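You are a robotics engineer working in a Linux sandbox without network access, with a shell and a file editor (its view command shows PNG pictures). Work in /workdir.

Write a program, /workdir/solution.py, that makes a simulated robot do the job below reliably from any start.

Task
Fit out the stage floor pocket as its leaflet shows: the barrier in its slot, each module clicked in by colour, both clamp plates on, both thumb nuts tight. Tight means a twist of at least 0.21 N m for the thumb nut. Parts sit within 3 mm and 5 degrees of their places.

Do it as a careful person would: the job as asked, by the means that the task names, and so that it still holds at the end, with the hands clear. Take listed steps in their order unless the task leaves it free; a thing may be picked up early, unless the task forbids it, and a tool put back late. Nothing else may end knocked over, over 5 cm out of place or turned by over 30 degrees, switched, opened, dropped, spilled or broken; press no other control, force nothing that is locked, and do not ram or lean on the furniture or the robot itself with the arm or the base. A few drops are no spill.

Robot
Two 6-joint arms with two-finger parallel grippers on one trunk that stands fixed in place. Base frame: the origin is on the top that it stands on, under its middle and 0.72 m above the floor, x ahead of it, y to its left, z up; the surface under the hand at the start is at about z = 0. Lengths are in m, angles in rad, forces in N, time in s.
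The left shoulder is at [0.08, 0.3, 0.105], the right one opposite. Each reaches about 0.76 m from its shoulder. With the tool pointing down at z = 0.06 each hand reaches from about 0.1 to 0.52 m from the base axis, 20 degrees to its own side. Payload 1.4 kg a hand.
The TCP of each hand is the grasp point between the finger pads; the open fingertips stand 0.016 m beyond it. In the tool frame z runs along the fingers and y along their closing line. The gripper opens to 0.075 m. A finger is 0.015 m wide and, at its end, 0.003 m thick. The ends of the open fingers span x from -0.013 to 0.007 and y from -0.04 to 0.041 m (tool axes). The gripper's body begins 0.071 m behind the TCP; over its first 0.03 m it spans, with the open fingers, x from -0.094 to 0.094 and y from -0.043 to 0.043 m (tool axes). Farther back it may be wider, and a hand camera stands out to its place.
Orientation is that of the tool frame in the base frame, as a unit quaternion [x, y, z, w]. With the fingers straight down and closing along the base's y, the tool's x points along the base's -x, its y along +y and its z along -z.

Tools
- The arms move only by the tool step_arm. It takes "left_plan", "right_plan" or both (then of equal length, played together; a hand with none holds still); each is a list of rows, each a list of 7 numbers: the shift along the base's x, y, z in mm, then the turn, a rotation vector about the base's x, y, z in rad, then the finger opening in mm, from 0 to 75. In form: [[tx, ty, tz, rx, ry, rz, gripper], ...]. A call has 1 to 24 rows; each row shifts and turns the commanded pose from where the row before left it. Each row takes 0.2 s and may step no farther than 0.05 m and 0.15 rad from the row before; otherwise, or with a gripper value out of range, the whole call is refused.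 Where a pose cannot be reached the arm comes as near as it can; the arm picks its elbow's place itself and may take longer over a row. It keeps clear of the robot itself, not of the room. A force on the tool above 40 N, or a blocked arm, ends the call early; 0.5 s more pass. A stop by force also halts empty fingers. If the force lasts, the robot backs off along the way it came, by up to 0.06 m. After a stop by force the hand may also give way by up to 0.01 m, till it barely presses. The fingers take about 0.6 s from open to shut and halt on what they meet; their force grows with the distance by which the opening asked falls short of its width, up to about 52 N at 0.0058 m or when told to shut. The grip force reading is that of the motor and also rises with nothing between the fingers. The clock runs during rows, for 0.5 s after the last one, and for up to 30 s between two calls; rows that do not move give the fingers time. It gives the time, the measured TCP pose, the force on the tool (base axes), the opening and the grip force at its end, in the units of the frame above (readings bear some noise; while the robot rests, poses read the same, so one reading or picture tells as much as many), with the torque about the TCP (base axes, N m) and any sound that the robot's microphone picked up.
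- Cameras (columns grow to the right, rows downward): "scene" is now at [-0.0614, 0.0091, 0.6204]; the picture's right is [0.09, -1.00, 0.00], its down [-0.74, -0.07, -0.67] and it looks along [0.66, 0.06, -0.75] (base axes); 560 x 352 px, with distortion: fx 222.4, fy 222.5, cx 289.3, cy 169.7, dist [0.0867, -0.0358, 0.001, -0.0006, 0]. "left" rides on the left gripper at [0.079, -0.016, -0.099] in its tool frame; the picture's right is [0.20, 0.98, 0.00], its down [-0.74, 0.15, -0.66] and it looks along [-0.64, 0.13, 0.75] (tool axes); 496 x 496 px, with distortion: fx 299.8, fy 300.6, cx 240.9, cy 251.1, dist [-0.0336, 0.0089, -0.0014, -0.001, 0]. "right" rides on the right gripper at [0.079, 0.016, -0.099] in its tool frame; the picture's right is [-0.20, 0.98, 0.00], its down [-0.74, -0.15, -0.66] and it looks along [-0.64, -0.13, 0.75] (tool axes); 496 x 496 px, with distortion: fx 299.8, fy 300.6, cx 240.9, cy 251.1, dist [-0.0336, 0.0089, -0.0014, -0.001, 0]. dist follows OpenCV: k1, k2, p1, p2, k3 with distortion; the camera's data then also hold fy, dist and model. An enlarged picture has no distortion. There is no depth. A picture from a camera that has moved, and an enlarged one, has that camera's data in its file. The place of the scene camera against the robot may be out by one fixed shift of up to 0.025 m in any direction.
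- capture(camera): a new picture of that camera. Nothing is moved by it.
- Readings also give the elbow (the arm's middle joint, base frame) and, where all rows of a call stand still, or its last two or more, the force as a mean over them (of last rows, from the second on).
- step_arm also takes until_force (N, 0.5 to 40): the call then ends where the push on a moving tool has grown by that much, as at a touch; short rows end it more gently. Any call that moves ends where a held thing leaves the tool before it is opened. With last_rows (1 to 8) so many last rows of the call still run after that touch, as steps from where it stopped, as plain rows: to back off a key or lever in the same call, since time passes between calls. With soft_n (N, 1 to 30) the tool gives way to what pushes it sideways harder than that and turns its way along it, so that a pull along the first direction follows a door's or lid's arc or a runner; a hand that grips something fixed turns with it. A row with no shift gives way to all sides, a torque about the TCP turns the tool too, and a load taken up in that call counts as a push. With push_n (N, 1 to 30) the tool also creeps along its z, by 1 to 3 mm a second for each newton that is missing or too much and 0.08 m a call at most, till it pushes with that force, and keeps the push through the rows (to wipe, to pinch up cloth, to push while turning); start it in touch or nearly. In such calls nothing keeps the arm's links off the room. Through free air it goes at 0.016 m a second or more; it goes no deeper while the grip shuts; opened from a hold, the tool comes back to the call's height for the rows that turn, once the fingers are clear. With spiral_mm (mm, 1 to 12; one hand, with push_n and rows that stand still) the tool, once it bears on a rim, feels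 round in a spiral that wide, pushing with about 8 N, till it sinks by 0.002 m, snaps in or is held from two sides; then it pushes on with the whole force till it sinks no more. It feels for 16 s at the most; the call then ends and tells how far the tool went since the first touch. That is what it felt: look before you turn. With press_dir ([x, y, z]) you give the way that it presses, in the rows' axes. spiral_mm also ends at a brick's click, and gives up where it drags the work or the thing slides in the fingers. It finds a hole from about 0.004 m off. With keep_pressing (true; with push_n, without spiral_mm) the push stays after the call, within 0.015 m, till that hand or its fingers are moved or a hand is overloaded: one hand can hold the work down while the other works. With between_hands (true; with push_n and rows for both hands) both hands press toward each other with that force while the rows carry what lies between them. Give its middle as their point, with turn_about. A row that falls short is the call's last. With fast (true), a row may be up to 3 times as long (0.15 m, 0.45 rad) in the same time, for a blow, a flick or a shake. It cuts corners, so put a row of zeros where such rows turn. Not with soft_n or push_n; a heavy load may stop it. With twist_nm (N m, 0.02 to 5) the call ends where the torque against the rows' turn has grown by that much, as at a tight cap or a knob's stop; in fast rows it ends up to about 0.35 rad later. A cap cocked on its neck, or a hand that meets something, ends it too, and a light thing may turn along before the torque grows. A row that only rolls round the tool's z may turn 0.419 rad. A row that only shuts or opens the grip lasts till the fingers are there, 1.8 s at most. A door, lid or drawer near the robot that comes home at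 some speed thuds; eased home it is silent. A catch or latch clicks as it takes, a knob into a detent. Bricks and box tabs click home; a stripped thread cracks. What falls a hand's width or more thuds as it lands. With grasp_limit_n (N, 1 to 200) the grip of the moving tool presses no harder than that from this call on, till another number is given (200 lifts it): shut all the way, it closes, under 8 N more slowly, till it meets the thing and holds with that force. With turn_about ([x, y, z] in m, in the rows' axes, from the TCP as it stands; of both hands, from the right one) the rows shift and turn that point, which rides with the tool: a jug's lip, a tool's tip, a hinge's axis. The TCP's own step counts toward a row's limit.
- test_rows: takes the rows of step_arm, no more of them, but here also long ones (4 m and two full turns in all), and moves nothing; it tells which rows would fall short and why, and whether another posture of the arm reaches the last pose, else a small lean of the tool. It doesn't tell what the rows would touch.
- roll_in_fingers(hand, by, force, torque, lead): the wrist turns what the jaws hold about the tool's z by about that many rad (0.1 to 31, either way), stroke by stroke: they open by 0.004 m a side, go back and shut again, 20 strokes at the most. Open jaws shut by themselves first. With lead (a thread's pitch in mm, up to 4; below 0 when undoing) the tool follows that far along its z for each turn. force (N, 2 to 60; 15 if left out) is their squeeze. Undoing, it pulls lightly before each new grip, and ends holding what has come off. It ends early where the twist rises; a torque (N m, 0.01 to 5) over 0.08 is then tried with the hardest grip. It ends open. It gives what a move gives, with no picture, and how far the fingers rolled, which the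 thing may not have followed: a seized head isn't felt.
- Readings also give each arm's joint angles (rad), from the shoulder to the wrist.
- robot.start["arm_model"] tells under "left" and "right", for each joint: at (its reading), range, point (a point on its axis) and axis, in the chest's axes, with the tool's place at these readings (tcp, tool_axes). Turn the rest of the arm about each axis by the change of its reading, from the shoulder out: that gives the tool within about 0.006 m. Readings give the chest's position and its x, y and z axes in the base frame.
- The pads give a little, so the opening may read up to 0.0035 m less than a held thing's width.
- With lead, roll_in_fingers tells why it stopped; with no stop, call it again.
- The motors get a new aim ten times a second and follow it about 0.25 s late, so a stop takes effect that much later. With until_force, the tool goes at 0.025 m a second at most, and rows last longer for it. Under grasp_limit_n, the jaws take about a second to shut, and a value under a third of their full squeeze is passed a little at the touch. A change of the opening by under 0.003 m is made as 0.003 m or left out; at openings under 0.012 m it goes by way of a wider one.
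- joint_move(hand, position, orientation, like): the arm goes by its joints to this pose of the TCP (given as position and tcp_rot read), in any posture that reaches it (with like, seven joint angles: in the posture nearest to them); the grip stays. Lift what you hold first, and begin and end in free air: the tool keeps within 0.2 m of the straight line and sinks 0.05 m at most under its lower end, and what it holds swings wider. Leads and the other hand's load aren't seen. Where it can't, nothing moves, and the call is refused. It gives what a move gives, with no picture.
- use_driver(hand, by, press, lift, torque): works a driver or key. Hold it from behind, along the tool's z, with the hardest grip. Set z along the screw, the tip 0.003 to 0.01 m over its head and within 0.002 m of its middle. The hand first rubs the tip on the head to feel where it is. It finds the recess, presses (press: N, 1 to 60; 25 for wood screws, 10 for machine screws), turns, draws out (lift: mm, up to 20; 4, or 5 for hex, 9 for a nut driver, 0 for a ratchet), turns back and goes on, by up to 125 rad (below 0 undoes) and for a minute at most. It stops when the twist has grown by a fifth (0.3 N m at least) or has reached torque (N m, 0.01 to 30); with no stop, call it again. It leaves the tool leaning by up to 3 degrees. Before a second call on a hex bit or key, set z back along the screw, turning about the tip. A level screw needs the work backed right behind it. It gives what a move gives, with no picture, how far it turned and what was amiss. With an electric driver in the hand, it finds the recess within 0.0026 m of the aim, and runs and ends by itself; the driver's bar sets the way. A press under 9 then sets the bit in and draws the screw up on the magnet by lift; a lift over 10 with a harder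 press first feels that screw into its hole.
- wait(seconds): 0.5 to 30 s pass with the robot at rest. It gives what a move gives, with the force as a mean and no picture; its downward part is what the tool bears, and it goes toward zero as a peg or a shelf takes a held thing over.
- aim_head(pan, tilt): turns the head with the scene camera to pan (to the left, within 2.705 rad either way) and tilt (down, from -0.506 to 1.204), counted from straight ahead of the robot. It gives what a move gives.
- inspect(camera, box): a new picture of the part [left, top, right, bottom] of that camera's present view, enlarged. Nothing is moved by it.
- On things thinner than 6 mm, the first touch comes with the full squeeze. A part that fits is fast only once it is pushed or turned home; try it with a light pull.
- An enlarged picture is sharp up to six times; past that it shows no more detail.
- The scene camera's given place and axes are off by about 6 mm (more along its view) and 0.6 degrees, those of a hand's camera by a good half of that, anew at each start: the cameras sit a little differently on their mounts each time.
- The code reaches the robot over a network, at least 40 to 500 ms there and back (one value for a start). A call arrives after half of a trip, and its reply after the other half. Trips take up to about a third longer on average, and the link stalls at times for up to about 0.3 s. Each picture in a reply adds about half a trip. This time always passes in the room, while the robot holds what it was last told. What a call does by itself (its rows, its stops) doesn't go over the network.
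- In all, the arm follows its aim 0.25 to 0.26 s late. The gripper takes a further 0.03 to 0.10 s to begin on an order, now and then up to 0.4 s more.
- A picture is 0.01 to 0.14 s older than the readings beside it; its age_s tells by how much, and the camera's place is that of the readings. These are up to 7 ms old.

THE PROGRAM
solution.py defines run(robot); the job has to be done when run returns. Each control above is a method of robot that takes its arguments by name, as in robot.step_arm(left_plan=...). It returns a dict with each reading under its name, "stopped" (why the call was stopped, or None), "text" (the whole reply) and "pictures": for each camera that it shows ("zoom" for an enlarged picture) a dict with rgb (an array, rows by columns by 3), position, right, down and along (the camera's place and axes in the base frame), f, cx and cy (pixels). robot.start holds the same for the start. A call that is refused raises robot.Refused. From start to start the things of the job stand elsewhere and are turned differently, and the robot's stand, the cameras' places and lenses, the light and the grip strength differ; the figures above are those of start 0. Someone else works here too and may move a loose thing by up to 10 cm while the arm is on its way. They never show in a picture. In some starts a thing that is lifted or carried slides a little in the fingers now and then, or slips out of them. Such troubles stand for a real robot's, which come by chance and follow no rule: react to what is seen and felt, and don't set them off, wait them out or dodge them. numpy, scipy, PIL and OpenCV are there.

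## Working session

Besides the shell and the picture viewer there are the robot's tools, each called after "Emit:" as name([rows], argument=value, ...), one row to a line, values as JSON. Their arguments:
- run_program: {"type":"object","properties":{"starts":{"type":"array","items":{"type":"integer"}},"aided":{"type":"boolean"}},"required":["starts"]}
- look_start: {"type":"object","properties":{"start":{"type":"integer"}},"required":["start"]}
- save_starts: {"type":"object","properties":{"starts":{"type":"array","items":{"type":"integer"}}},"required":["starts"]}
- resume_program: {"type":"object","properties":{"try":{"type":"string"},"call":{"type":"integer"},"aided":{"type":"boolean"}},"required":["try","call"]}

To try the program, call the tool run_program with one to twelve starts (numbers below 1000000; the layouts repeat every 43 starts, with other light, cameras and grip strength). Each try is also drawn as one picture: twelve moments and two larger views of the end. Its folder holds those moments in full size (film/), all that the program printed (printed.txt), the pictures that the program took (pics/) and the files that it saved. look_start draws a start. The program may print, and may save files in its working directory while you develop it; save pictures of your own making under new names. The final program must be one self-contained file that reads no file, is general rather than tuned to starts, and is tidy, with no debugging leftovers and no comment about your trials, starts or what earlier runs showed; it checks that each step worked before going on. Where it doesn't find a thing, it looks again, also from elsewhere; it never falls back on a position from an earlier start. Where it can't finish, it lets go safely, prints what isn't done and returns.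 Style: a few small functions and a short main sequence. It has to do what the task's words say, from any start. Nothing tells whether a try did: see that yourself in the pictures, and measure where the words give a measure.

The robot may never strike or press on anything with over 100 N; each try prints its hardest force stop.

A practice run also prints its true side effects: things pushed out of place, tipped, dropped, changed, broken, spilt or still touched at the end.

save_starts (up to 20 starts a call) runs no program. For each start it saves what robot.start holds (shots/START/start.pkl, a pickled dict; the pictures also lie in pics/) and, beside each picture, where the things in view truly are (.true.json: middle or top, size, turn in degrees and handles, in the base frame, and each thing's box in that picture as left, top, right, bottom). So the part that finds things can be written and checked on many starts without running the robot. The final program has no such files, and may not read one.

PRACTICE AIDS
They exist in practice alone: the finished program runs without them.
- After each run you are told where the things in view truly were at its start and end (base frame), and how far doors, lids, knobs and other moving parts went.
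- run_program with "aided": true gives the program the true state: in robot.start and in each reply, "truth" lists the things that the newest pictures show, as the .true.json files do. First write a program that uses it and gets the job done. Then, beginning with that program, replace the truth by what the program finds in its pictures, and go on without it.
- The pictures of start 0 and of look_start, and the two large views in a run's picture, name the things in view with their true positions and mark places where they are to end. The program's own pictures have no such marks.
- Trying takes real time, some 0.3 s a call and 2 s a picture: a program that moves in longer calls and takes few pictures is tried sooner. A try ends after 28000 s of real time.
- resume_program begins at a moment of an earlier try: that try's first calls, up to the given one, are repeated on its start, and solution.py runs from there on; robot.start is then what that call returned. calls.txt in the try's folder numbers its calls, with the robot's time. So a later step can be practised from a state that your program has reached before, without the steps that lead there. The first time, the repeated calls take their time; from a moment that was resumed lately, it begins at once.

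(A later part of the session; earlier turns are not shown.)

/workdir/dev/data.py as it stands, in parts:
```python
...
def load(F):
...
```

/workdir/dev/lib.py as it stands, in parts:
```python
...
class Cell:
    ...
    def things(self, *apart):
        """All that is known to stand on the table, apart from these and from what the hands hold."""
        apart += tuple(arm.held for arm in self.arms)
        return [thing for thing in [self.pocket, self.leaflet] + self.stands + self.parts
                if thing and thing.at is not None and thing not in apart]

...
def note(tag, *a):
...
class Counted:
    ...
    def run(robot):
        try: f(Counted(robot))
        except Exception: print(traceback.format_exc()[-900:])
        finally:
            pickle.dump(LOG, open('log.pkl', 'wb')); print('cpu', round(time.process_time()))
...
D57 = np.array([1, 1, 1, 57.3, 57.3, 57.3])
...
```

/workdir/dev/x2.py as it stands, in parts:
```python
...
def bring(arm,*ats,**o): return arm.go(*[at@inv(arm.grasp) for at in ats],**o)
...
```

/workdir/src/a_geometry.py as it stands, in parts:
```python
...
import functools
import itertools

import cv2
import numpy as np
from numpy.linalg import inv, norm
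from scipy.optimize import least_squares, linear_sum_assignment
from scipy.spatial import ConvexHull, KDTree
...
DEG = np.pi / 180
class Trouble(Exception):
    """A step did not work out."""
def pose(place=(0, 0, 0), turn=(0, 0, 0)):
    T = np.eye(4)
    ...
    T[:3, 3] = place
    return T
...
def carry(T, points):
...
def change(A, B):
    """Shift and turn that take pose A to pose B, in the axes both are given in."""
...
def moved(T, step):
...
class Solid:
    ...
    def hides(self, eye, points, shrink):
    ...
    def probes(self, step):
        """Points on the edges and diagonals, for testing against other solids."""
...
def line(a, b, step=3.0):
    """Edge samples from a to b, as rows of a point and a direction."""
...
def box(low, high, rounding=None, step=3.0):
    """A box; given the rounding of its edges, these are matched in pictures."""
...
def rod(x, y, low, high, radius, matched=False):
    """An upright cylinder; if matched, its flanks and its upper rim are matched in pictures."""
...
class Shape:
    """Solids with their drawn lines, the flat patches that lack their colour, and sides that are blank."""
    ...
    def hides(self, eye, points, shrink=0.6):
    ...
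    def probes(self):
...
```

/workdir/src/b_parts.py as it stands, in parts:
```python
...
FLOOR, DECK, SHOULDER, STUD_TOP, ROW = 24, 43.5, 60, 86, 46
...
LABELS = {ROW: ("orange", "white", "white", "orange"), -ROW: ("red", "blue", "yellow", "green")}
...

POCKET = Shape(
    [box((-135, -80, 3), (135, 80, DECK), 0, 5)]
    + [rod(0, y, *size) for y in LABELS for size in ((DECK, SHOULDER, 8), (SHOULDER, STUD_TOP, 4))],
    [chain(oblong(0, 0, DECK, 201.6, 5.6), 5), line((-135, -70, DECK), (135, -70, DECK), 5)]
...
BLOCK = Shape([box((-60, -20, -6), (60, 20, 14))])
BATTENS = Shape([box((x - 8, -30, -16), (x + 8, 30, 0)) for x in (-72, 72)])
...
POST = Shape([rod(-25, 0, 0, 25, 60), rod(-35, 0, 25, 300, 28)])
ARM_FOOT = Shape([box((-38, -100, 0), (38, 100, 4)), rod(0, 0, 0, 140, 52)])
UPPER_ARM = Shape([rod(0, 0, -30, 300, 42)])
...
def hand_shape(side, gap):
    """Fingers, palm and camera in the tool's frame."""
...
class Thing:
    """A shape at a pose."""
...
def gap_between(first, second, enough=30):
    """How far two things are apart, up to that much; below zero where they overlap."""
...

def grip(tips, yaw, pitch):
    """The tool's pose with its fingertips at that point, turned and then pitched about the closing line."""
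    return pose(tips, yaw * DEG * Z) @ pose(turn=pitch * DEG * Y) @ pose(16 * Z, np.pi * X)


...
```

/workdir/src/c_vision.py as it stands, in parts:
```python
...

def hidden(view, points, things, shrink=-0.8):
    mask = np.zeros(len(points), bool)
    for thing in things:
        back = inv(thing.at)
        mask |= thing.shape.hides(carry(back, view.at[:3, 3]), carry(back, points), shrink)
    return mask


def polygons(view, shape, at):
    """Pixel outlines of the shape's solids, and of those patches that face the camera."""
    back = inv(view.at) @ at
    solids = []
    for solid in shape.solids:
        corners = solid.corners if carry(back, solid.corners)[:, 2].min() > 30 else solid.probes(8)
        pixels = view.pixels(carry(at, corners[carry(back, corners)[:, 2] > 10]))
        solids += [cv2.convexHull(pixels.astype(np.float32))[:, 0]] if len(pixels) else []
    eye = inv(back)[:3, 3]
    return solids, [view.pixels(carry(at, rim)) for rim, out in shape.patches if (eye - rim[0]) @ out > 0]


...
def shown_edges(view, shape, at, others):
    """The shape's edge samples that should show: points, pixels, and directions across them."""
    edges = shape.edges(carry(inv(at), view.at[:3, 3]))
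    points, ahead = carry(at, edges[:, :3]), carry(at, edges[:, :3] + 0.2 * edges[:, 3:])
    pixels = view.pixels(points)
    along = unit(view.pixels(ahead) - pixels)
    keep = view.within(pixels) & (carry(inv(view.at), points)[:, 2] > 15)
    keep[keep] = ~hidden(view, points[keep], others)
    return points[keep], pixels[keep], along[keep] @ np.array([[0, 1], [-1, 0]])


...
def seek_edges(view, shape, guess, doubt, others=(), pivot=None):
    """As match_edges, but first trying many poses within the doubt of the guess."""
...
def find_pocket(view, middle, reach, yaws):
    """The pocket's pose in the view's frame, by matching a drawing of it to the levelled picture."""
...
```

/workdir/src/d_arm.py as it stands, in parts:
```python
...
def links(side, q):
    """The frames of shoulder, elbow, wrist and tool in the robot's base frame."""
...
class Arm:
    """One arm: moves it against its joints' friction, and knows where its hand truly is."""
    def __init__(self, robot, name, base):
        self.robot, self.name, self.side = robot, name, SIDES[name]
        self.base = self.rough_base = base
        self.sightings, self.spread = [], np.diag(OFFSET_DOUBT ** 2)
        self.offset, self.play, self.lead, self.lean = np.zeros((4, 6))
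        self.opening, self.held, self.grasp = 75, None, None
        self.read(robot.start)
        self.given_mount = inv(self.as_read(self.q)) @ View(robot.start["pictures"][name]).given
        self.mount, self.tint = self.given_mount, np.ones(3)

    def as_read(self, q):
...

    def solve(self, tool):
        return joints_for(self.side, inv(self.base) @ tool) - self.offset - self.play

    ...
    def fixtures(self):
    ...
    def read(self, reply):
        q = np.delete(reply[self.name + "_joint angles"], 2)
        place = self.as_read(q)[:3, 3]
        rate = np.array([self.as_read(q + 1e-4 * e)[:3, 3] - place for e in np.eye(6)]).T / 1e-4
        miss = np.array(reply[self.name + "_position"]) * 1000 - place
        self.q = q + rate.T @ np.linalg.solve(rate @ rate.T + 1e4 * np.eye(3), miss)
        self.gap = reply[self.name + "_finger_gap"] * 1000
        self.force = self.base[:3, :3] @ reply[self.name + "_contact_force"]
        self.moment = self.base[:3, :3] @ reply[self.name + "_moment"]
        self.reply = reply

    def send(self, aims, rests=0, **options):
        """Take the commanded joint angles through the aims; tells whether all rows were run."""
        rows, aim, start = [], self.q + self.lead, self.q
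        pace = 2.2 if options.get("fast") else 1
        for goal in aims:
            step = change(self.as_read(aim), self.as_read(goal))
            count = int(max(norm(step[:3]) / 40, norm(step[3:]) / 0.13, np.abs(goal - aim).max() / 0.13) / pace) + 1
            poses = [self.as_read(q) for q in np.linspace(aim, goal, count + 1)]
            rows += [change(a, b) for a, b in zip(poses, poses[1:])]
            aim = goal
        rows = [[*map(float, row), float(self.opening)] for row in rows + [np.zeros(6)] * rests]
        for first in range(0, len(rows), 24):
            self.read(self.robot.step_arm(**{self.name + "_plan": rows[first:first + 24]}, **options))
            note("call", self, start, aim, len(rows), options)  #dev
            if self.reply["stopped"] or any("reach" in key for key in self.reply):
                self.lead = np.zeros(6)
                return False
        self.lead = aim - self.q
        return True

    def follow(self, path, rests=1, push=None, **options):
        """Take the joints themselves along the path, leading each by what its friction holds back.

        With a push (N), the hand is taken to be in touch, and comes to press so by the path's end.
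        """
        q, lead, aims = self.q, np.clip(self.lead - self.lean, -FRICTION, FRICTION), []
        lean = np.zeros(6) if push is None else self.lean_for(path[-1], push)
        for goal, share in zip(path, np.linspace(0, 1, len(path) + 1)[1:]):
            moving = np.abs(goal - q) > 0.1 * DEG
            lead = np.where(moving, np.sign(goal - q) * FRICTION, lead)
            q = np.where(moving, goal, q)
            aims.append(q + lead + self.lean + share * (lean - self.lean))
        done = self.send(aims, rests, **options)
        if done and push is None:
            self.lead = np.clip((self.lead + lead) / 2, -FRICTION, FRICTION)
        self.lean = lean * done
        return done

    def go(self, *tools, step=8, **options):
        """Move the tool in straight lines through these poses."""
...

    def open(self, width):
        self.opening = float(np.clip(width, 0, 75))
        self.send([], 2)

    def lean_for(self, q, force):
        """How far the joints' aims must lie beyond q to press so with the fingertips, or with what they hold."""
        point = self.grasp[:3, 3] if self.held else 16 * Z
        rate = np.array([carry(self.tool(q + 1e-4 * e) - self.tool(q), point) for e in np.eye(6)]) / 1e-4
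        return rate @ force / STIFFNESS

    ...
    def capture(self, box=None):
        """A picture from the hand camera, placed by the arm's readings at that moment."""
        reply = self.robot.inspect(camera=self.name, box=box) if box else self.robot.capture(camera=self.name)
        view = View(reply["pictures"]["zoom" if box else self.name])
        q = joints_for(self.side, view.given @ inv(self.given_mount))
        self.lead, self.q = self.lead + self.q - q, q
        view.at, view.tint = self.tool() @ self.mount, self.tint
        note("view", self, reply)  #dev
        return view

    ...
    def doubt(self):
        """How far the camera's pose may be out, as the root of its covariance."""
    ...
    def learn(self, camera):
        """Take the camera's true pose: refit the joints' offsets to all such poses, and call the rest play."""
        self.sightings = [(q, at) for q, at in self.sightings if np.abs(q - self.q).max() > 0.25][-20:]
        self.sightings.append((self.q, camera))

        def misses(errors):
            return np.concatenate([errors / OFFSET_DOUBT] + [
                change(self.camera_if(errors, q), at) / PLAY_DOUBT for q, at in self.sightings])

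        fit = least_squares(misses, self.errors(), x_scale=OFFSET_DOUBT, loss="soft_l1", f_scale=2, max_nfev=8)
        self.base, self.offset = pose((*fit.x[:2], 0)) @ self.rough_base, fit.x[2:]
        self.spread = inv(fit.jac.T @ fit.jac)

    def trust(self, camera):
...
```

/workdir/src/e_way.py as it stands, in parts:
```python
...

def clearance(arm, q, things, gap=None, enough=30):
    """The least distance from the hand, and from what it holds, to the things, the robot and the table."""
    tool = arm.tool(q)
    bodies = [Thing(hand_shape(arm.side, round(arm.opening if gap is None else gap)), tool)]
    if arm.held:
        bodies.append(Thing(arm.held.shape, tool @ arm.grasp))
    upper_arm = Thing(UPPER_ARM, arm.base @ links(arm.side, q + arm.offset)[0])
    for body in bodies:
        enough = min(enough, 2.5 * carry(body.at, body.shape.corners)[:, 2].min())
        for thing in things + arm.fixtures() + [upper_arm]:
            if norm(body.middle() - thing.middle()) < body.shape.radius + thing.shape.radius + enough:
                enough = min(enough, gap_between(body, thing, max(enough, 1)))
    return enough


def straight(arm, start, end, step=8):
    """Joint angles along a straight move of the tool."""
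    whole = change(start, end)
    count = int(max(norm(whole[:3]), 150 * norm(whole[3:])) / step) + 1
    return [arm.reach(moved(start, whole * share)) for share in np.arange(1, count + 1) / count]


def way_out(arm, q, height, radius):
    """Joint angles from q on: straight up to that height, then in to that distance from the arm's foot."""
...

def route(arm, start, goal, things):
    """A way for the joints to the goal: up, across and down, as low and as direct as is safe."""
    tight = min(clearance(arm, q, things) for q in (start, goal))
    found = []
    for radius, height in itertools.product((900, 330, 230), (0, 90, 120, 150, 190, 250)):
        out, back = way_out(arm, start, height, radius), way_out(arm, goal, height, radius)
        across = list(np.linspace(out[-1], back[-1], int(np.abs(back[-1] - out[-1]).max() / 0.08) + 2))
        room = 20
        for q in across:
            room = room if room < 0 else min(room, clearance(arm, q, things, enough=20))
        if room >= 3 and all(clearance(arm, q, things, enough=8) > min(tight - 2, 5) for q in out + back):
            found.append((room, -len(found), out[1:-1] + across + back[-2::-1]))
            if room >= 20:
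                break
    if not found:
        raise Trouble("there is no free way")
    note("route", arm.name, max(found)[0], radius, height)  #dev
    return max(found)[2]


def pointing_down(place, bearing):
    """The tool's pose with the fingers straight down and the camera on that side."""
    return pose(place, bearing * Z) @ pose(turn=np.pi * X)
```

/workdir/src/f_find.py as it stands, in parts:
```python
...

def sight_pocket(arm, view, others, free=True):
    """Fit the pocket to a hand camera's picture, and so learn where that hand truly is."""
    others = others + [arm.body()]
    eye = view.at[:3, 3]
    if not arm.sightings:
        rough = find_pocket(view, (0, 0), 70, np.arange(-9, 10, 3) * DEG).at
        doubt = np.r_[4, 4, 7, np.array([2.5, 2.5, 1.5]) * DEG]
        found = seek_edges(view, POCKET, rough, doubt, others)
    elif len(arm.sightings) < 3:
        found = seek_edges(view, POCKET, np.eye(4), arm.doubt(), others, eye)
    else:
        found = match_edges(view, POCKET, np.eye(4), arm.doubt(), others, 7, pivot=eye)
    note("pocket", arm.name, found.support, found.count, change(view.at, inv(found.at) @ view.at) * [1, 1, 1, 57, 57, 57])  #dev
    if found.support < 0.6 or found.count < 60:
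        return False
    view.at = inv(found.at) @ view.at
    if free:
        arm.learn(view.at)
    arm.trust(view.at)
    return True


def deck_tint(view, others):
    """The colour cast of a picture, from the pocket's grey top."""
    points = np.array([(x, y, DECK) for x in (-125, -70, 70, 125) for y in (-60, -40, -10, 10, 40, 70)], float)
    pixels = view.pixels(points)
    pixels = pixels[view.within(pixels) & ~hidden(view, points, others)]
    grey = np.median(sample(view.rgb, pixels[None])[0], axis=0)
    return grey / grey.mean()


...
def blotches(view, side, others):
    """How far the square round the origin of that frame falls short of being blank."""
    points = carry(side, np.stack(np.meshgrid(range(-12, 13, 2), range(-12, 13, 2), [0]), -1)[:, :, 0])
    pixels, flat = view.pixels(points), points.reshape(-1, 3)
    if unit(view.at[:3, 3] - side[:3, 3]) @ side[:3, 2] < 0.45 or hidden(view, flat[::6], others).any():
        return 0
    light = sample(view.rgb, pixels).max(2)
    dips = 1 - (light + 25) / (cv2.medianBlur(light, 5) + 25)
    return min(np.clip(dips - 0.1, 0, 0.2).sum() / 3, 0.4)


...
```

```bash
cd /workdir
cp -r src /tmp/src_before_ctx3 && python3 - <<'EOF'
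def sub(f,a,b,n=1):
    t=open(f).read(); assert a in t,(f,a); open(f,'w').write(t.replace(a,b) if n==0 else t.replace(a,b,n))
def cut(f,a,b,new):
    t=open(f).read(); i=t.index(a); j=len(t) if b is None else t.index(b,i+1); open(f,'w').write(t[:i]+new+t[j:])
sub('src/a_geometry.py','import itertools\n','import itertools\nimport re\n')
sub('src/a_geometry.py','least_squares, linear_sum_assignment','least_squares')
# ---- parts
f='src/b_parts.py'
sub(f,'''POCKET = Shape(
    [box((-135, -80, 3), (135, 80, DECK), 0, 5)]
    + [rod(0, y, *size) for y in LABELS for size in ((DECK, SHOULDER, 8), (SHOULDER, STUD_TOP, 4))],''','''STUDS = Shape([rod(0, y, *size) for y in LABELS for size in ((DECK, SHOULDER, 8), (SHOULDER, STUD_TOP, 4))])
POCKET = Shape(
    [box((-135, -80, 3), (135, 80, DECK), 0, 5)] + STUDS.solids,''')
sub(f,'rod(0, 0, 0, 140, 52)','rod(0, 0, 0, 140, 42)')
cut(f,'def grip(',None,'''def hidden(eye, points, things, shrink=-0.8):
    mask = np.zeros(len(points), bool)
    for thing in things:
        back = inv(thing.at)
        mask |= thing.shape.hides(carry(back, eye), carry(back, points), shrink)
    return mask


class Assembly:
    """Things that are matched to a picture as one."""
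    middle = np.zeros(3)

    def __init__(self, things):
        self.things, self.eye, self.found = things, np.zeros(3), None

    def edges(self, eye):
        if norm(eye - self.eye) > 3:
            self.eye, self.found = eye, np.vstack([self.edges_of(thing, eye) for thing in self.things])
        return self.found

    def edges_of(self, thing, eye):
        edges = thing.shape.edges(carry(inv(thing.at), eye))
        edges = np.c_[carry(thing.at, edges[:, :3]), edges[:, 3:] @ thing.at[:3, :3].T]
        return edges[~hidden(eye, edges[:, :3], [other for other in self.things if other is not thing], 0.3)]


def grip(tips, yaw, pitch, deeper=None):
    """A tool pose, turned and then pitched about its closing line.

    The fingertips reach down to that point, or else pass through it by so much.
    """
    over = 7 * abs(np.sin(pitch * DEG)) * Z if deeper is None else 0
    turned = pose(tips + over * Z, yaw * DEG * Z) @ pose(turn=pitch * DEG * Y)
    return turned @ pose((16 - (deeper or 0)) * Z, np.pi * X)


def either_way(*sizes):
    return sorted({sign * size for size in sizes for sign in (1, -1)})


class Part(Thing):
    """A thing to be fitted.

    rests: how it is laid out, each as (tip in degrees, height above the ground, yaw that repeats it).
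    falls: how else it may come to lie. grips: tool poses in its frame by which it can be fitted.
    shifts: those by which it can only be moved. lift: how far above its seat the fitting begins.
    turns: in how many ways it goes into its seat. relief: how well a hand camera tells its height.
    """
    falls, shifts, stand, relief = [], [], None, 1

    def __init__(self, shape, colour):
        super().__init__(shape, None)
        self.colour, self.seat, self.under, self.tip = colour, None, None, np.zeros(3)

    def __str__(self):
        return f"{self.colour} {type(self).__name__.lower()}"

    def width(self, hold):
        return np.ptp(self.shape.corners @ hold[:3, 1])

    def put(self, at):
        """Note where the part lies, and its stand if it lies on one."""
        self.at = at
        if self.stand and at is not None and abs(at[2, 3] - self.rests[0][1]) < 1:
            self.under = Thing(self.stand, at)


class Barrier(Part):
    rests, falls, stand, lift, turns, relief = [(0, 6, 180)], [(0, 0, 180), (90, 0, 180)], BLOCK, 30, 2, 0.04
    grips = [grip((x, 0, 25), yaw, pitch) for x, yaw in ((45, 0), (-45, 180)) for pitch in (0, 12, -12, 24)]


class Module(Part):
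    rests, falls, lift, turns = [(0, 0, 90), (90, 0, 360)], [(180, 0, 90)], 28, 4
    grips = [grip((0, 0, 23), yaw, pitch) for yaw in range(0, 360, 90) for pitch in either_way(0, 9, 18)]
    shifts = ([grip((0, 0, 18), yaw, pitch, 3) for yaw in range(0, 360, 90)
               for pitch in either_way(40, 45, 50, 60, 75, 90, 105, 120, 135)]
              + [pose(23 * Z, yaw * DEG * Z) @ pose(turn=np.pi / 2 * X) @ grip((0, 0, 0), flip, pitch, 4)
                 for yaw in range(0, 360, 90) for flip in (0, 180) for pitch in either_way(0, 15, 30, 45)])


class Plate(Part):
    rests, falls, stand, lift, turns = [(0, 16, 180)], [(0, 0, 180)], BATTENS, 36, 2
    grips = [grip((0, 0, z), yaw, pitch) for z in (-3, 1.2) for yaw in (0, 180) for pitch in either_way(0, 12, 24)]
    shifts = [grip((x, 0, z), yaw, pitch) for x in either_way(0, 20, 45) for z in (-3, 1.2) for yaw in (0, 180)
              for pitch in either_way(0, 18, 30, 38)]


class Nut(Part):
    rests, falls, lift, turns = [(0, 0, 60)], [(90, 0, 180)], 30, 12
    grips = [grip((0, 0, 6), yaw, pitch) for yaw in range(0, 360, 60) for pitch in either_way(0, 10, 20)]
    shifts = [grip((0, 0, 3), yaw, pitch) for yaw in range(0, 360, 30) for pitch in either_way(30, 38, 45)]
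''')
sub(f,"over = 7 * abs(np.sin(pitch * DEG)) * Z if deeper is None else 0","over = 7 * abs(np.sin(pitch * DEG)) if deeper is None else 0")
# ---- vision
f='src/c_vision.py'
cut(f,'def hidden(','def polygons','')
sub(f,'~hidden(view, points[keep], others)','~hidden(view.at[:3, 3], points[keep], others)')
f='src/f_find.py'
sub(f,'~hidden(view, points, others)','~hidden(view.at[:3, 3], points, others)')
sub(f,'hidden(view, flat[::6], others)','hidden(view.at[:3, 3], flat[::6], others)')
cut(f,'def sight_pocket(','def deck_tint','''def sight_pocket(cell, arm, view, free=True):
    """Fit the pocket to a hand camera's picture, and so learn where that hand truly is."""
    others = cell.things(cell.pocket, *cell.fitted()) + [arm.body()]
    others += [Thing(arm.held.shape, arm.carried())] if arm.held else []
    shape, eye = Assembly([cell.pocket] + cell.fitted()), view.at[:3, 3]
    if not arm.sightings:
        rough = find_pocket(view, (0, 0), 70, np.arange(-9, 10, 3) * DEG).at
        found = seek_edges(view, shape, rough, np.r_[4, 4, 7, np.array([2.5, 2.5, 1.5]) * DEG], others)
    elif len(shown_edges(view, shape, np.eye(4), others)[0]) < 120:
        return False
    else:
        found = seek_edges(view, shape, np.eye(4), (1.2 if free else 1.6) * arm.doubt(), others, eye)
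    note("pocket", arm.name, found.support, found.count, change(view.at, inv(found.at) @ view.at) * D57)  #dev
    if found.support < 0.6 or found.count < 100:
        return False
    view.at = inv(found.at) @ view.at
    if free:
        arm.learn(view.at)
    arm.trust(view.at)
    return True


''')
# ---- arm
f='src/d_arm.py'
sub(f,'point = self.grasp[:3, 3] if self.held else 16 * Z','point = carry(self.grasp, self.held.tip) if self.held else 16 * Z')
sub(f,'''    def solve(self, tool):''','''    def carried(self):
        return self.tool() @ self.grasp

    def solve(self, tool):''')
sub(f,'''        self.force = self.base[:3, :3] @ reply[self.name + "_contact_force"]
        self.moment = self.base[:3, :3] @ reply[self.name + "_moment"]
        self.reply = reply
''','''        self.force = self.base[:3, :3] @ reply[self.name + "_contact_force"]  #dev
        self.moment = self.base[:3, :3] @ reply[self.name + "_moment"]  #dev
        self.reply, self.heard = reply, self.heard + str(reply.get("heard", ""))

    def rows(self, aims):
        poses = [self.as_read(q) for q in [self.q + self.lead] + list(aims)]
        return [[*map(float, change(a, b)), float(self.opening)] for a, b in zip(poses, poses[1:])]

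    def refusals(self, path):
        """The places in a path of up to 24 postures at which the robot would keep from meeting itself."""
        reply = self.robot.test_rows(**{self.name + "_plan": self.rows(path)})
        short = str(reply.get(self.name + " hand would fall short", ""))
        return [int(row) - 1 for row in re.findall(r"\\d+", short.split("(")[0])]
''')
sub(f,'self.opening, self.held, self.grasp = 75, None, None','self.opening, self.held, self.grasp, self.heard = 75, None, None, ""')
cut(f,'    def send(','    def follow','''    def send(self, aims, rests=0, **options):
        """Take the commanded joint angles through the aims; tells whether all rows were run."""
        steps = [self.q + self.lead]
        start = self.q  #dev
        for goal in aims:
            step = change(self.as_read(steps[-1]), self.as_read(goal))
            count = int(max(norm(step[:3]) / 40, norm(step[3:]) / 0.13, np.abs(goal - steps[-1]).max() / 0.13)) + 1
            steps += list(np.linspace(steps[-1], goal, count + 1)[1:])
        rows = self.rows(steps[1:] + steps[-1:] * rests)
        for first in range(0, len(rows), 24):
            self.read(self.robot.step_arm(**{self.name + "_plan": rows[first:first + 24]}, **options))
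            note("call", self, start, steps[-1], len(rows), options)  #dev
            if self.reply["stopped"] or any("reach" in key for key in self.reply):
                self.lead = np.zeros(6)
                return False
        self.lead = steps[-1] - self.q
        return True

''')
sub(f,'''        self.lead, self.q = self.lead + self.q - q, q
''','''        self.lead, self.q, self.heard = self.lead + self.q - q, q, self.heard + str(reply.get("heard", ""))
''')
sub(f,'''    def open(self, width):''','''    def bring(self, *places, **options):
        """Move what the hand holds through these poses."""
        return self.go(*(at @ inv(self.grasp) for at in places), **options)

    def open(self, width):''')
# ---- way
f='src/e_way.py'
cut(f,'def clearance(','def straight','''def clearance(arm, q, things, gap=None, enough=30):
    """The least distance from the hand, and from what it holds, to the things, the robot and the table."""
    tool = arm.tool(q)
    checks = [(Thing(hand_shape(arm.side, round(max(arm.opening, arm.gap) if gap is None else gap)), tool), [])]
    if arm.held and gap is None:
        upper_arm = Thing(UPPER_ARM, arm.base @ links(arm.side, q + arm.offset)[0])
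        checks.append((Thing(arm.held.shape, tool @ arm.grasp), [upper_arm]))
    for body, more in checks:
        enough = min(enough, 2.5 * carry(body.at, body.shape.corners)[:, 2].min())
        for thing in things + arm.fixtures() + more:
            if norm(body.middle() - thing.middle()) < body.shape.radius + thing.shape.radius + enough:
                enough = min(enough, gap_between(body, thing, max(enough, 1)))
    return enough


''')
cut(f,'def route(','def pointing_down','''def thinned(path, count):
    return [path[k] for k in np.unique(np.linspace(0, len(path) - 1, count).round().astype(int))]


def route(arm, goal, things):
    """A way for the joints to the goal: up, across and down, as low and as direct as is safe."""
    tight = min(clearance(arm, q, things, enough=7) for q in (arm.q, goal))
    found = []
    for radius, height in itertools.product((900, 330, 230), (0, 90, 120, 150, 190, 250)):
        out, back = way_out(arm, arm.q, height, radius), way_out(arm, goal, height, radius)
        across = list(np.linspace(out[-1], back[-1], int(np.abs(back[-1] - out[-1]).max() / 0.08) + 2))
        room = 20
        for q in across:
            room = room if room < -3 else min(room, clearance(arm, q, things, enough=20))
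        if room >= -3:
            scrape = tight - 2 - min(clearance(arm, q, things, enough=7) for q in out + back)
            path = out[1:-1] + across + back[-2::-1]
            if scrape < 5 and not arm.refusals(thinned(path, 24)):
                found.append((min(room, 20 if scrape <= 0 else -scrape), -len(found), path))
                if found[-1][0] >= 20:
                    break
    if not found:
        raise Trouble("there is no free way")
    note("route", arm.name, max(found)[0], radius, height)  #dev
    return max(found)[2]


''')
EOF
python3 - <<'EOF'
import sys;sys.path[:0]=['/workdir/dev','/workdir']
import pickle
L=pickle.load(open('/workdir/runs/011_start0/log.pkl','rb'))
print([e[7] for e in L if e[0]=='call' and 'heard' in e[7]][0][:1200])
EOF
```

```text
time: 271.9
left_position: [0.4208, 0.2022, 0.0617]
left_tcp_rot: [-0.006, 0.999, -0.009, 0.052]
left_contact_force: [1.1, 0.5, 21.1]
left_mean force: [1.01, 0.1, 20.28]
left_moment: [0.01, -0.03, 0.05]
left_finger_gap: 0.0331
left_finger_force: 52.7
left_joint angles: [0.239, 0.475, 0.0, 1.473, 1.087, 1.578, 0.248]
left_elbow: [0.197, 0.2668, 0.34]
right_position: [-0.0416, -0.5503, 0.1515]
right_tcp_rot: [0.832, 0.555, -0.01, 0.007]
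right_contact_force: [0.0, -1.0, -0.3]
right_mean force: [-0.41, -0.36, -0.05]
right_moment: [-0.01, 0.01, -0.03]
right_finger_gap: 0.0749
right_finger_force: 0.1
right_joint angles: [-1.958, 0.141, 0.0, 1.564, 1.412, 1.571, 0.007]
right_elbow: [0.038, -0.353, 0.366]
left joints allow a turn about the tool's z of: [2.269, -1.745]
chest position: [0.0, -0.0001, 0.1051]
chest axes: [[1.0, 0.0, 0.0003], [0.0, 1.0, 0.0001], [-0.0003, -0.0001, 1.0]]
head pan, tilt: [0.265, 0.967]
heard: snap
```

```bash
cd /workdir && wc -l src/*.py dev/*.py && cat build.py
```

```text
   176 src/a_geometry.py
   168 src/b_parts.py
   251 src/c_vision.py
   221 src/d_arm.py
    63 src/e_way.py
    96 src/f_find.py
   187 src/g_cell.py
    93 src/h_hand.py
   113 dev/core0.py
    48 dev/data.py
    27 dev/fric.py
    77 dev/hooks.py
    37 dev/kin0.py
  1286 dev/lib.py
    18 dev/rect.py
    44 dev/survey.py
    22 dev/t1.py
    20 dev/t10.py
    13 dev/t11.py
    41 dev/t12.py
    24 dev/t13.py
    26 dev/t14.py
    29 dev/t15.py
    27 dev/t16.py
    28 dev/t17.py
    26 dev/t18.py
    17 dev/t19.py
    17 dev/t2.py
    11 dev/t3.py
    18 dev/t4.py
    28 dev/t5.py
    18 dev/t6.py
    50 dev/t7.py
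    14 dev/t8.py
    18 dev/t9.py
    55 dev/x1.py
   122 dev/x2.py
    12 dev/x3.py
    18 dev/x4.py
  3559 total
import sys,glob,re
arg=sys.argv[1] if len(sys.argv)>1 else None
text='\n\n'.join(open(f).read().strip('\n')+'\n' for f in sorted(glob.glob('/workdir/src/*.py')))
if arg=='final':
    text=''.join(l for l in text.splitlines(True) if not l.rstrip().endswith('#dev'))
else:
    text+='\n\n'+open('/workdir/dev/hooks.py').read()
    open('/workdir/dev/lib.py','w').write(text)
    if arg=='lib': sys.exit()
    if arg: text+='\n\n'+open(arg).read()
open('/workdir/solution.py','w').write(text)
```

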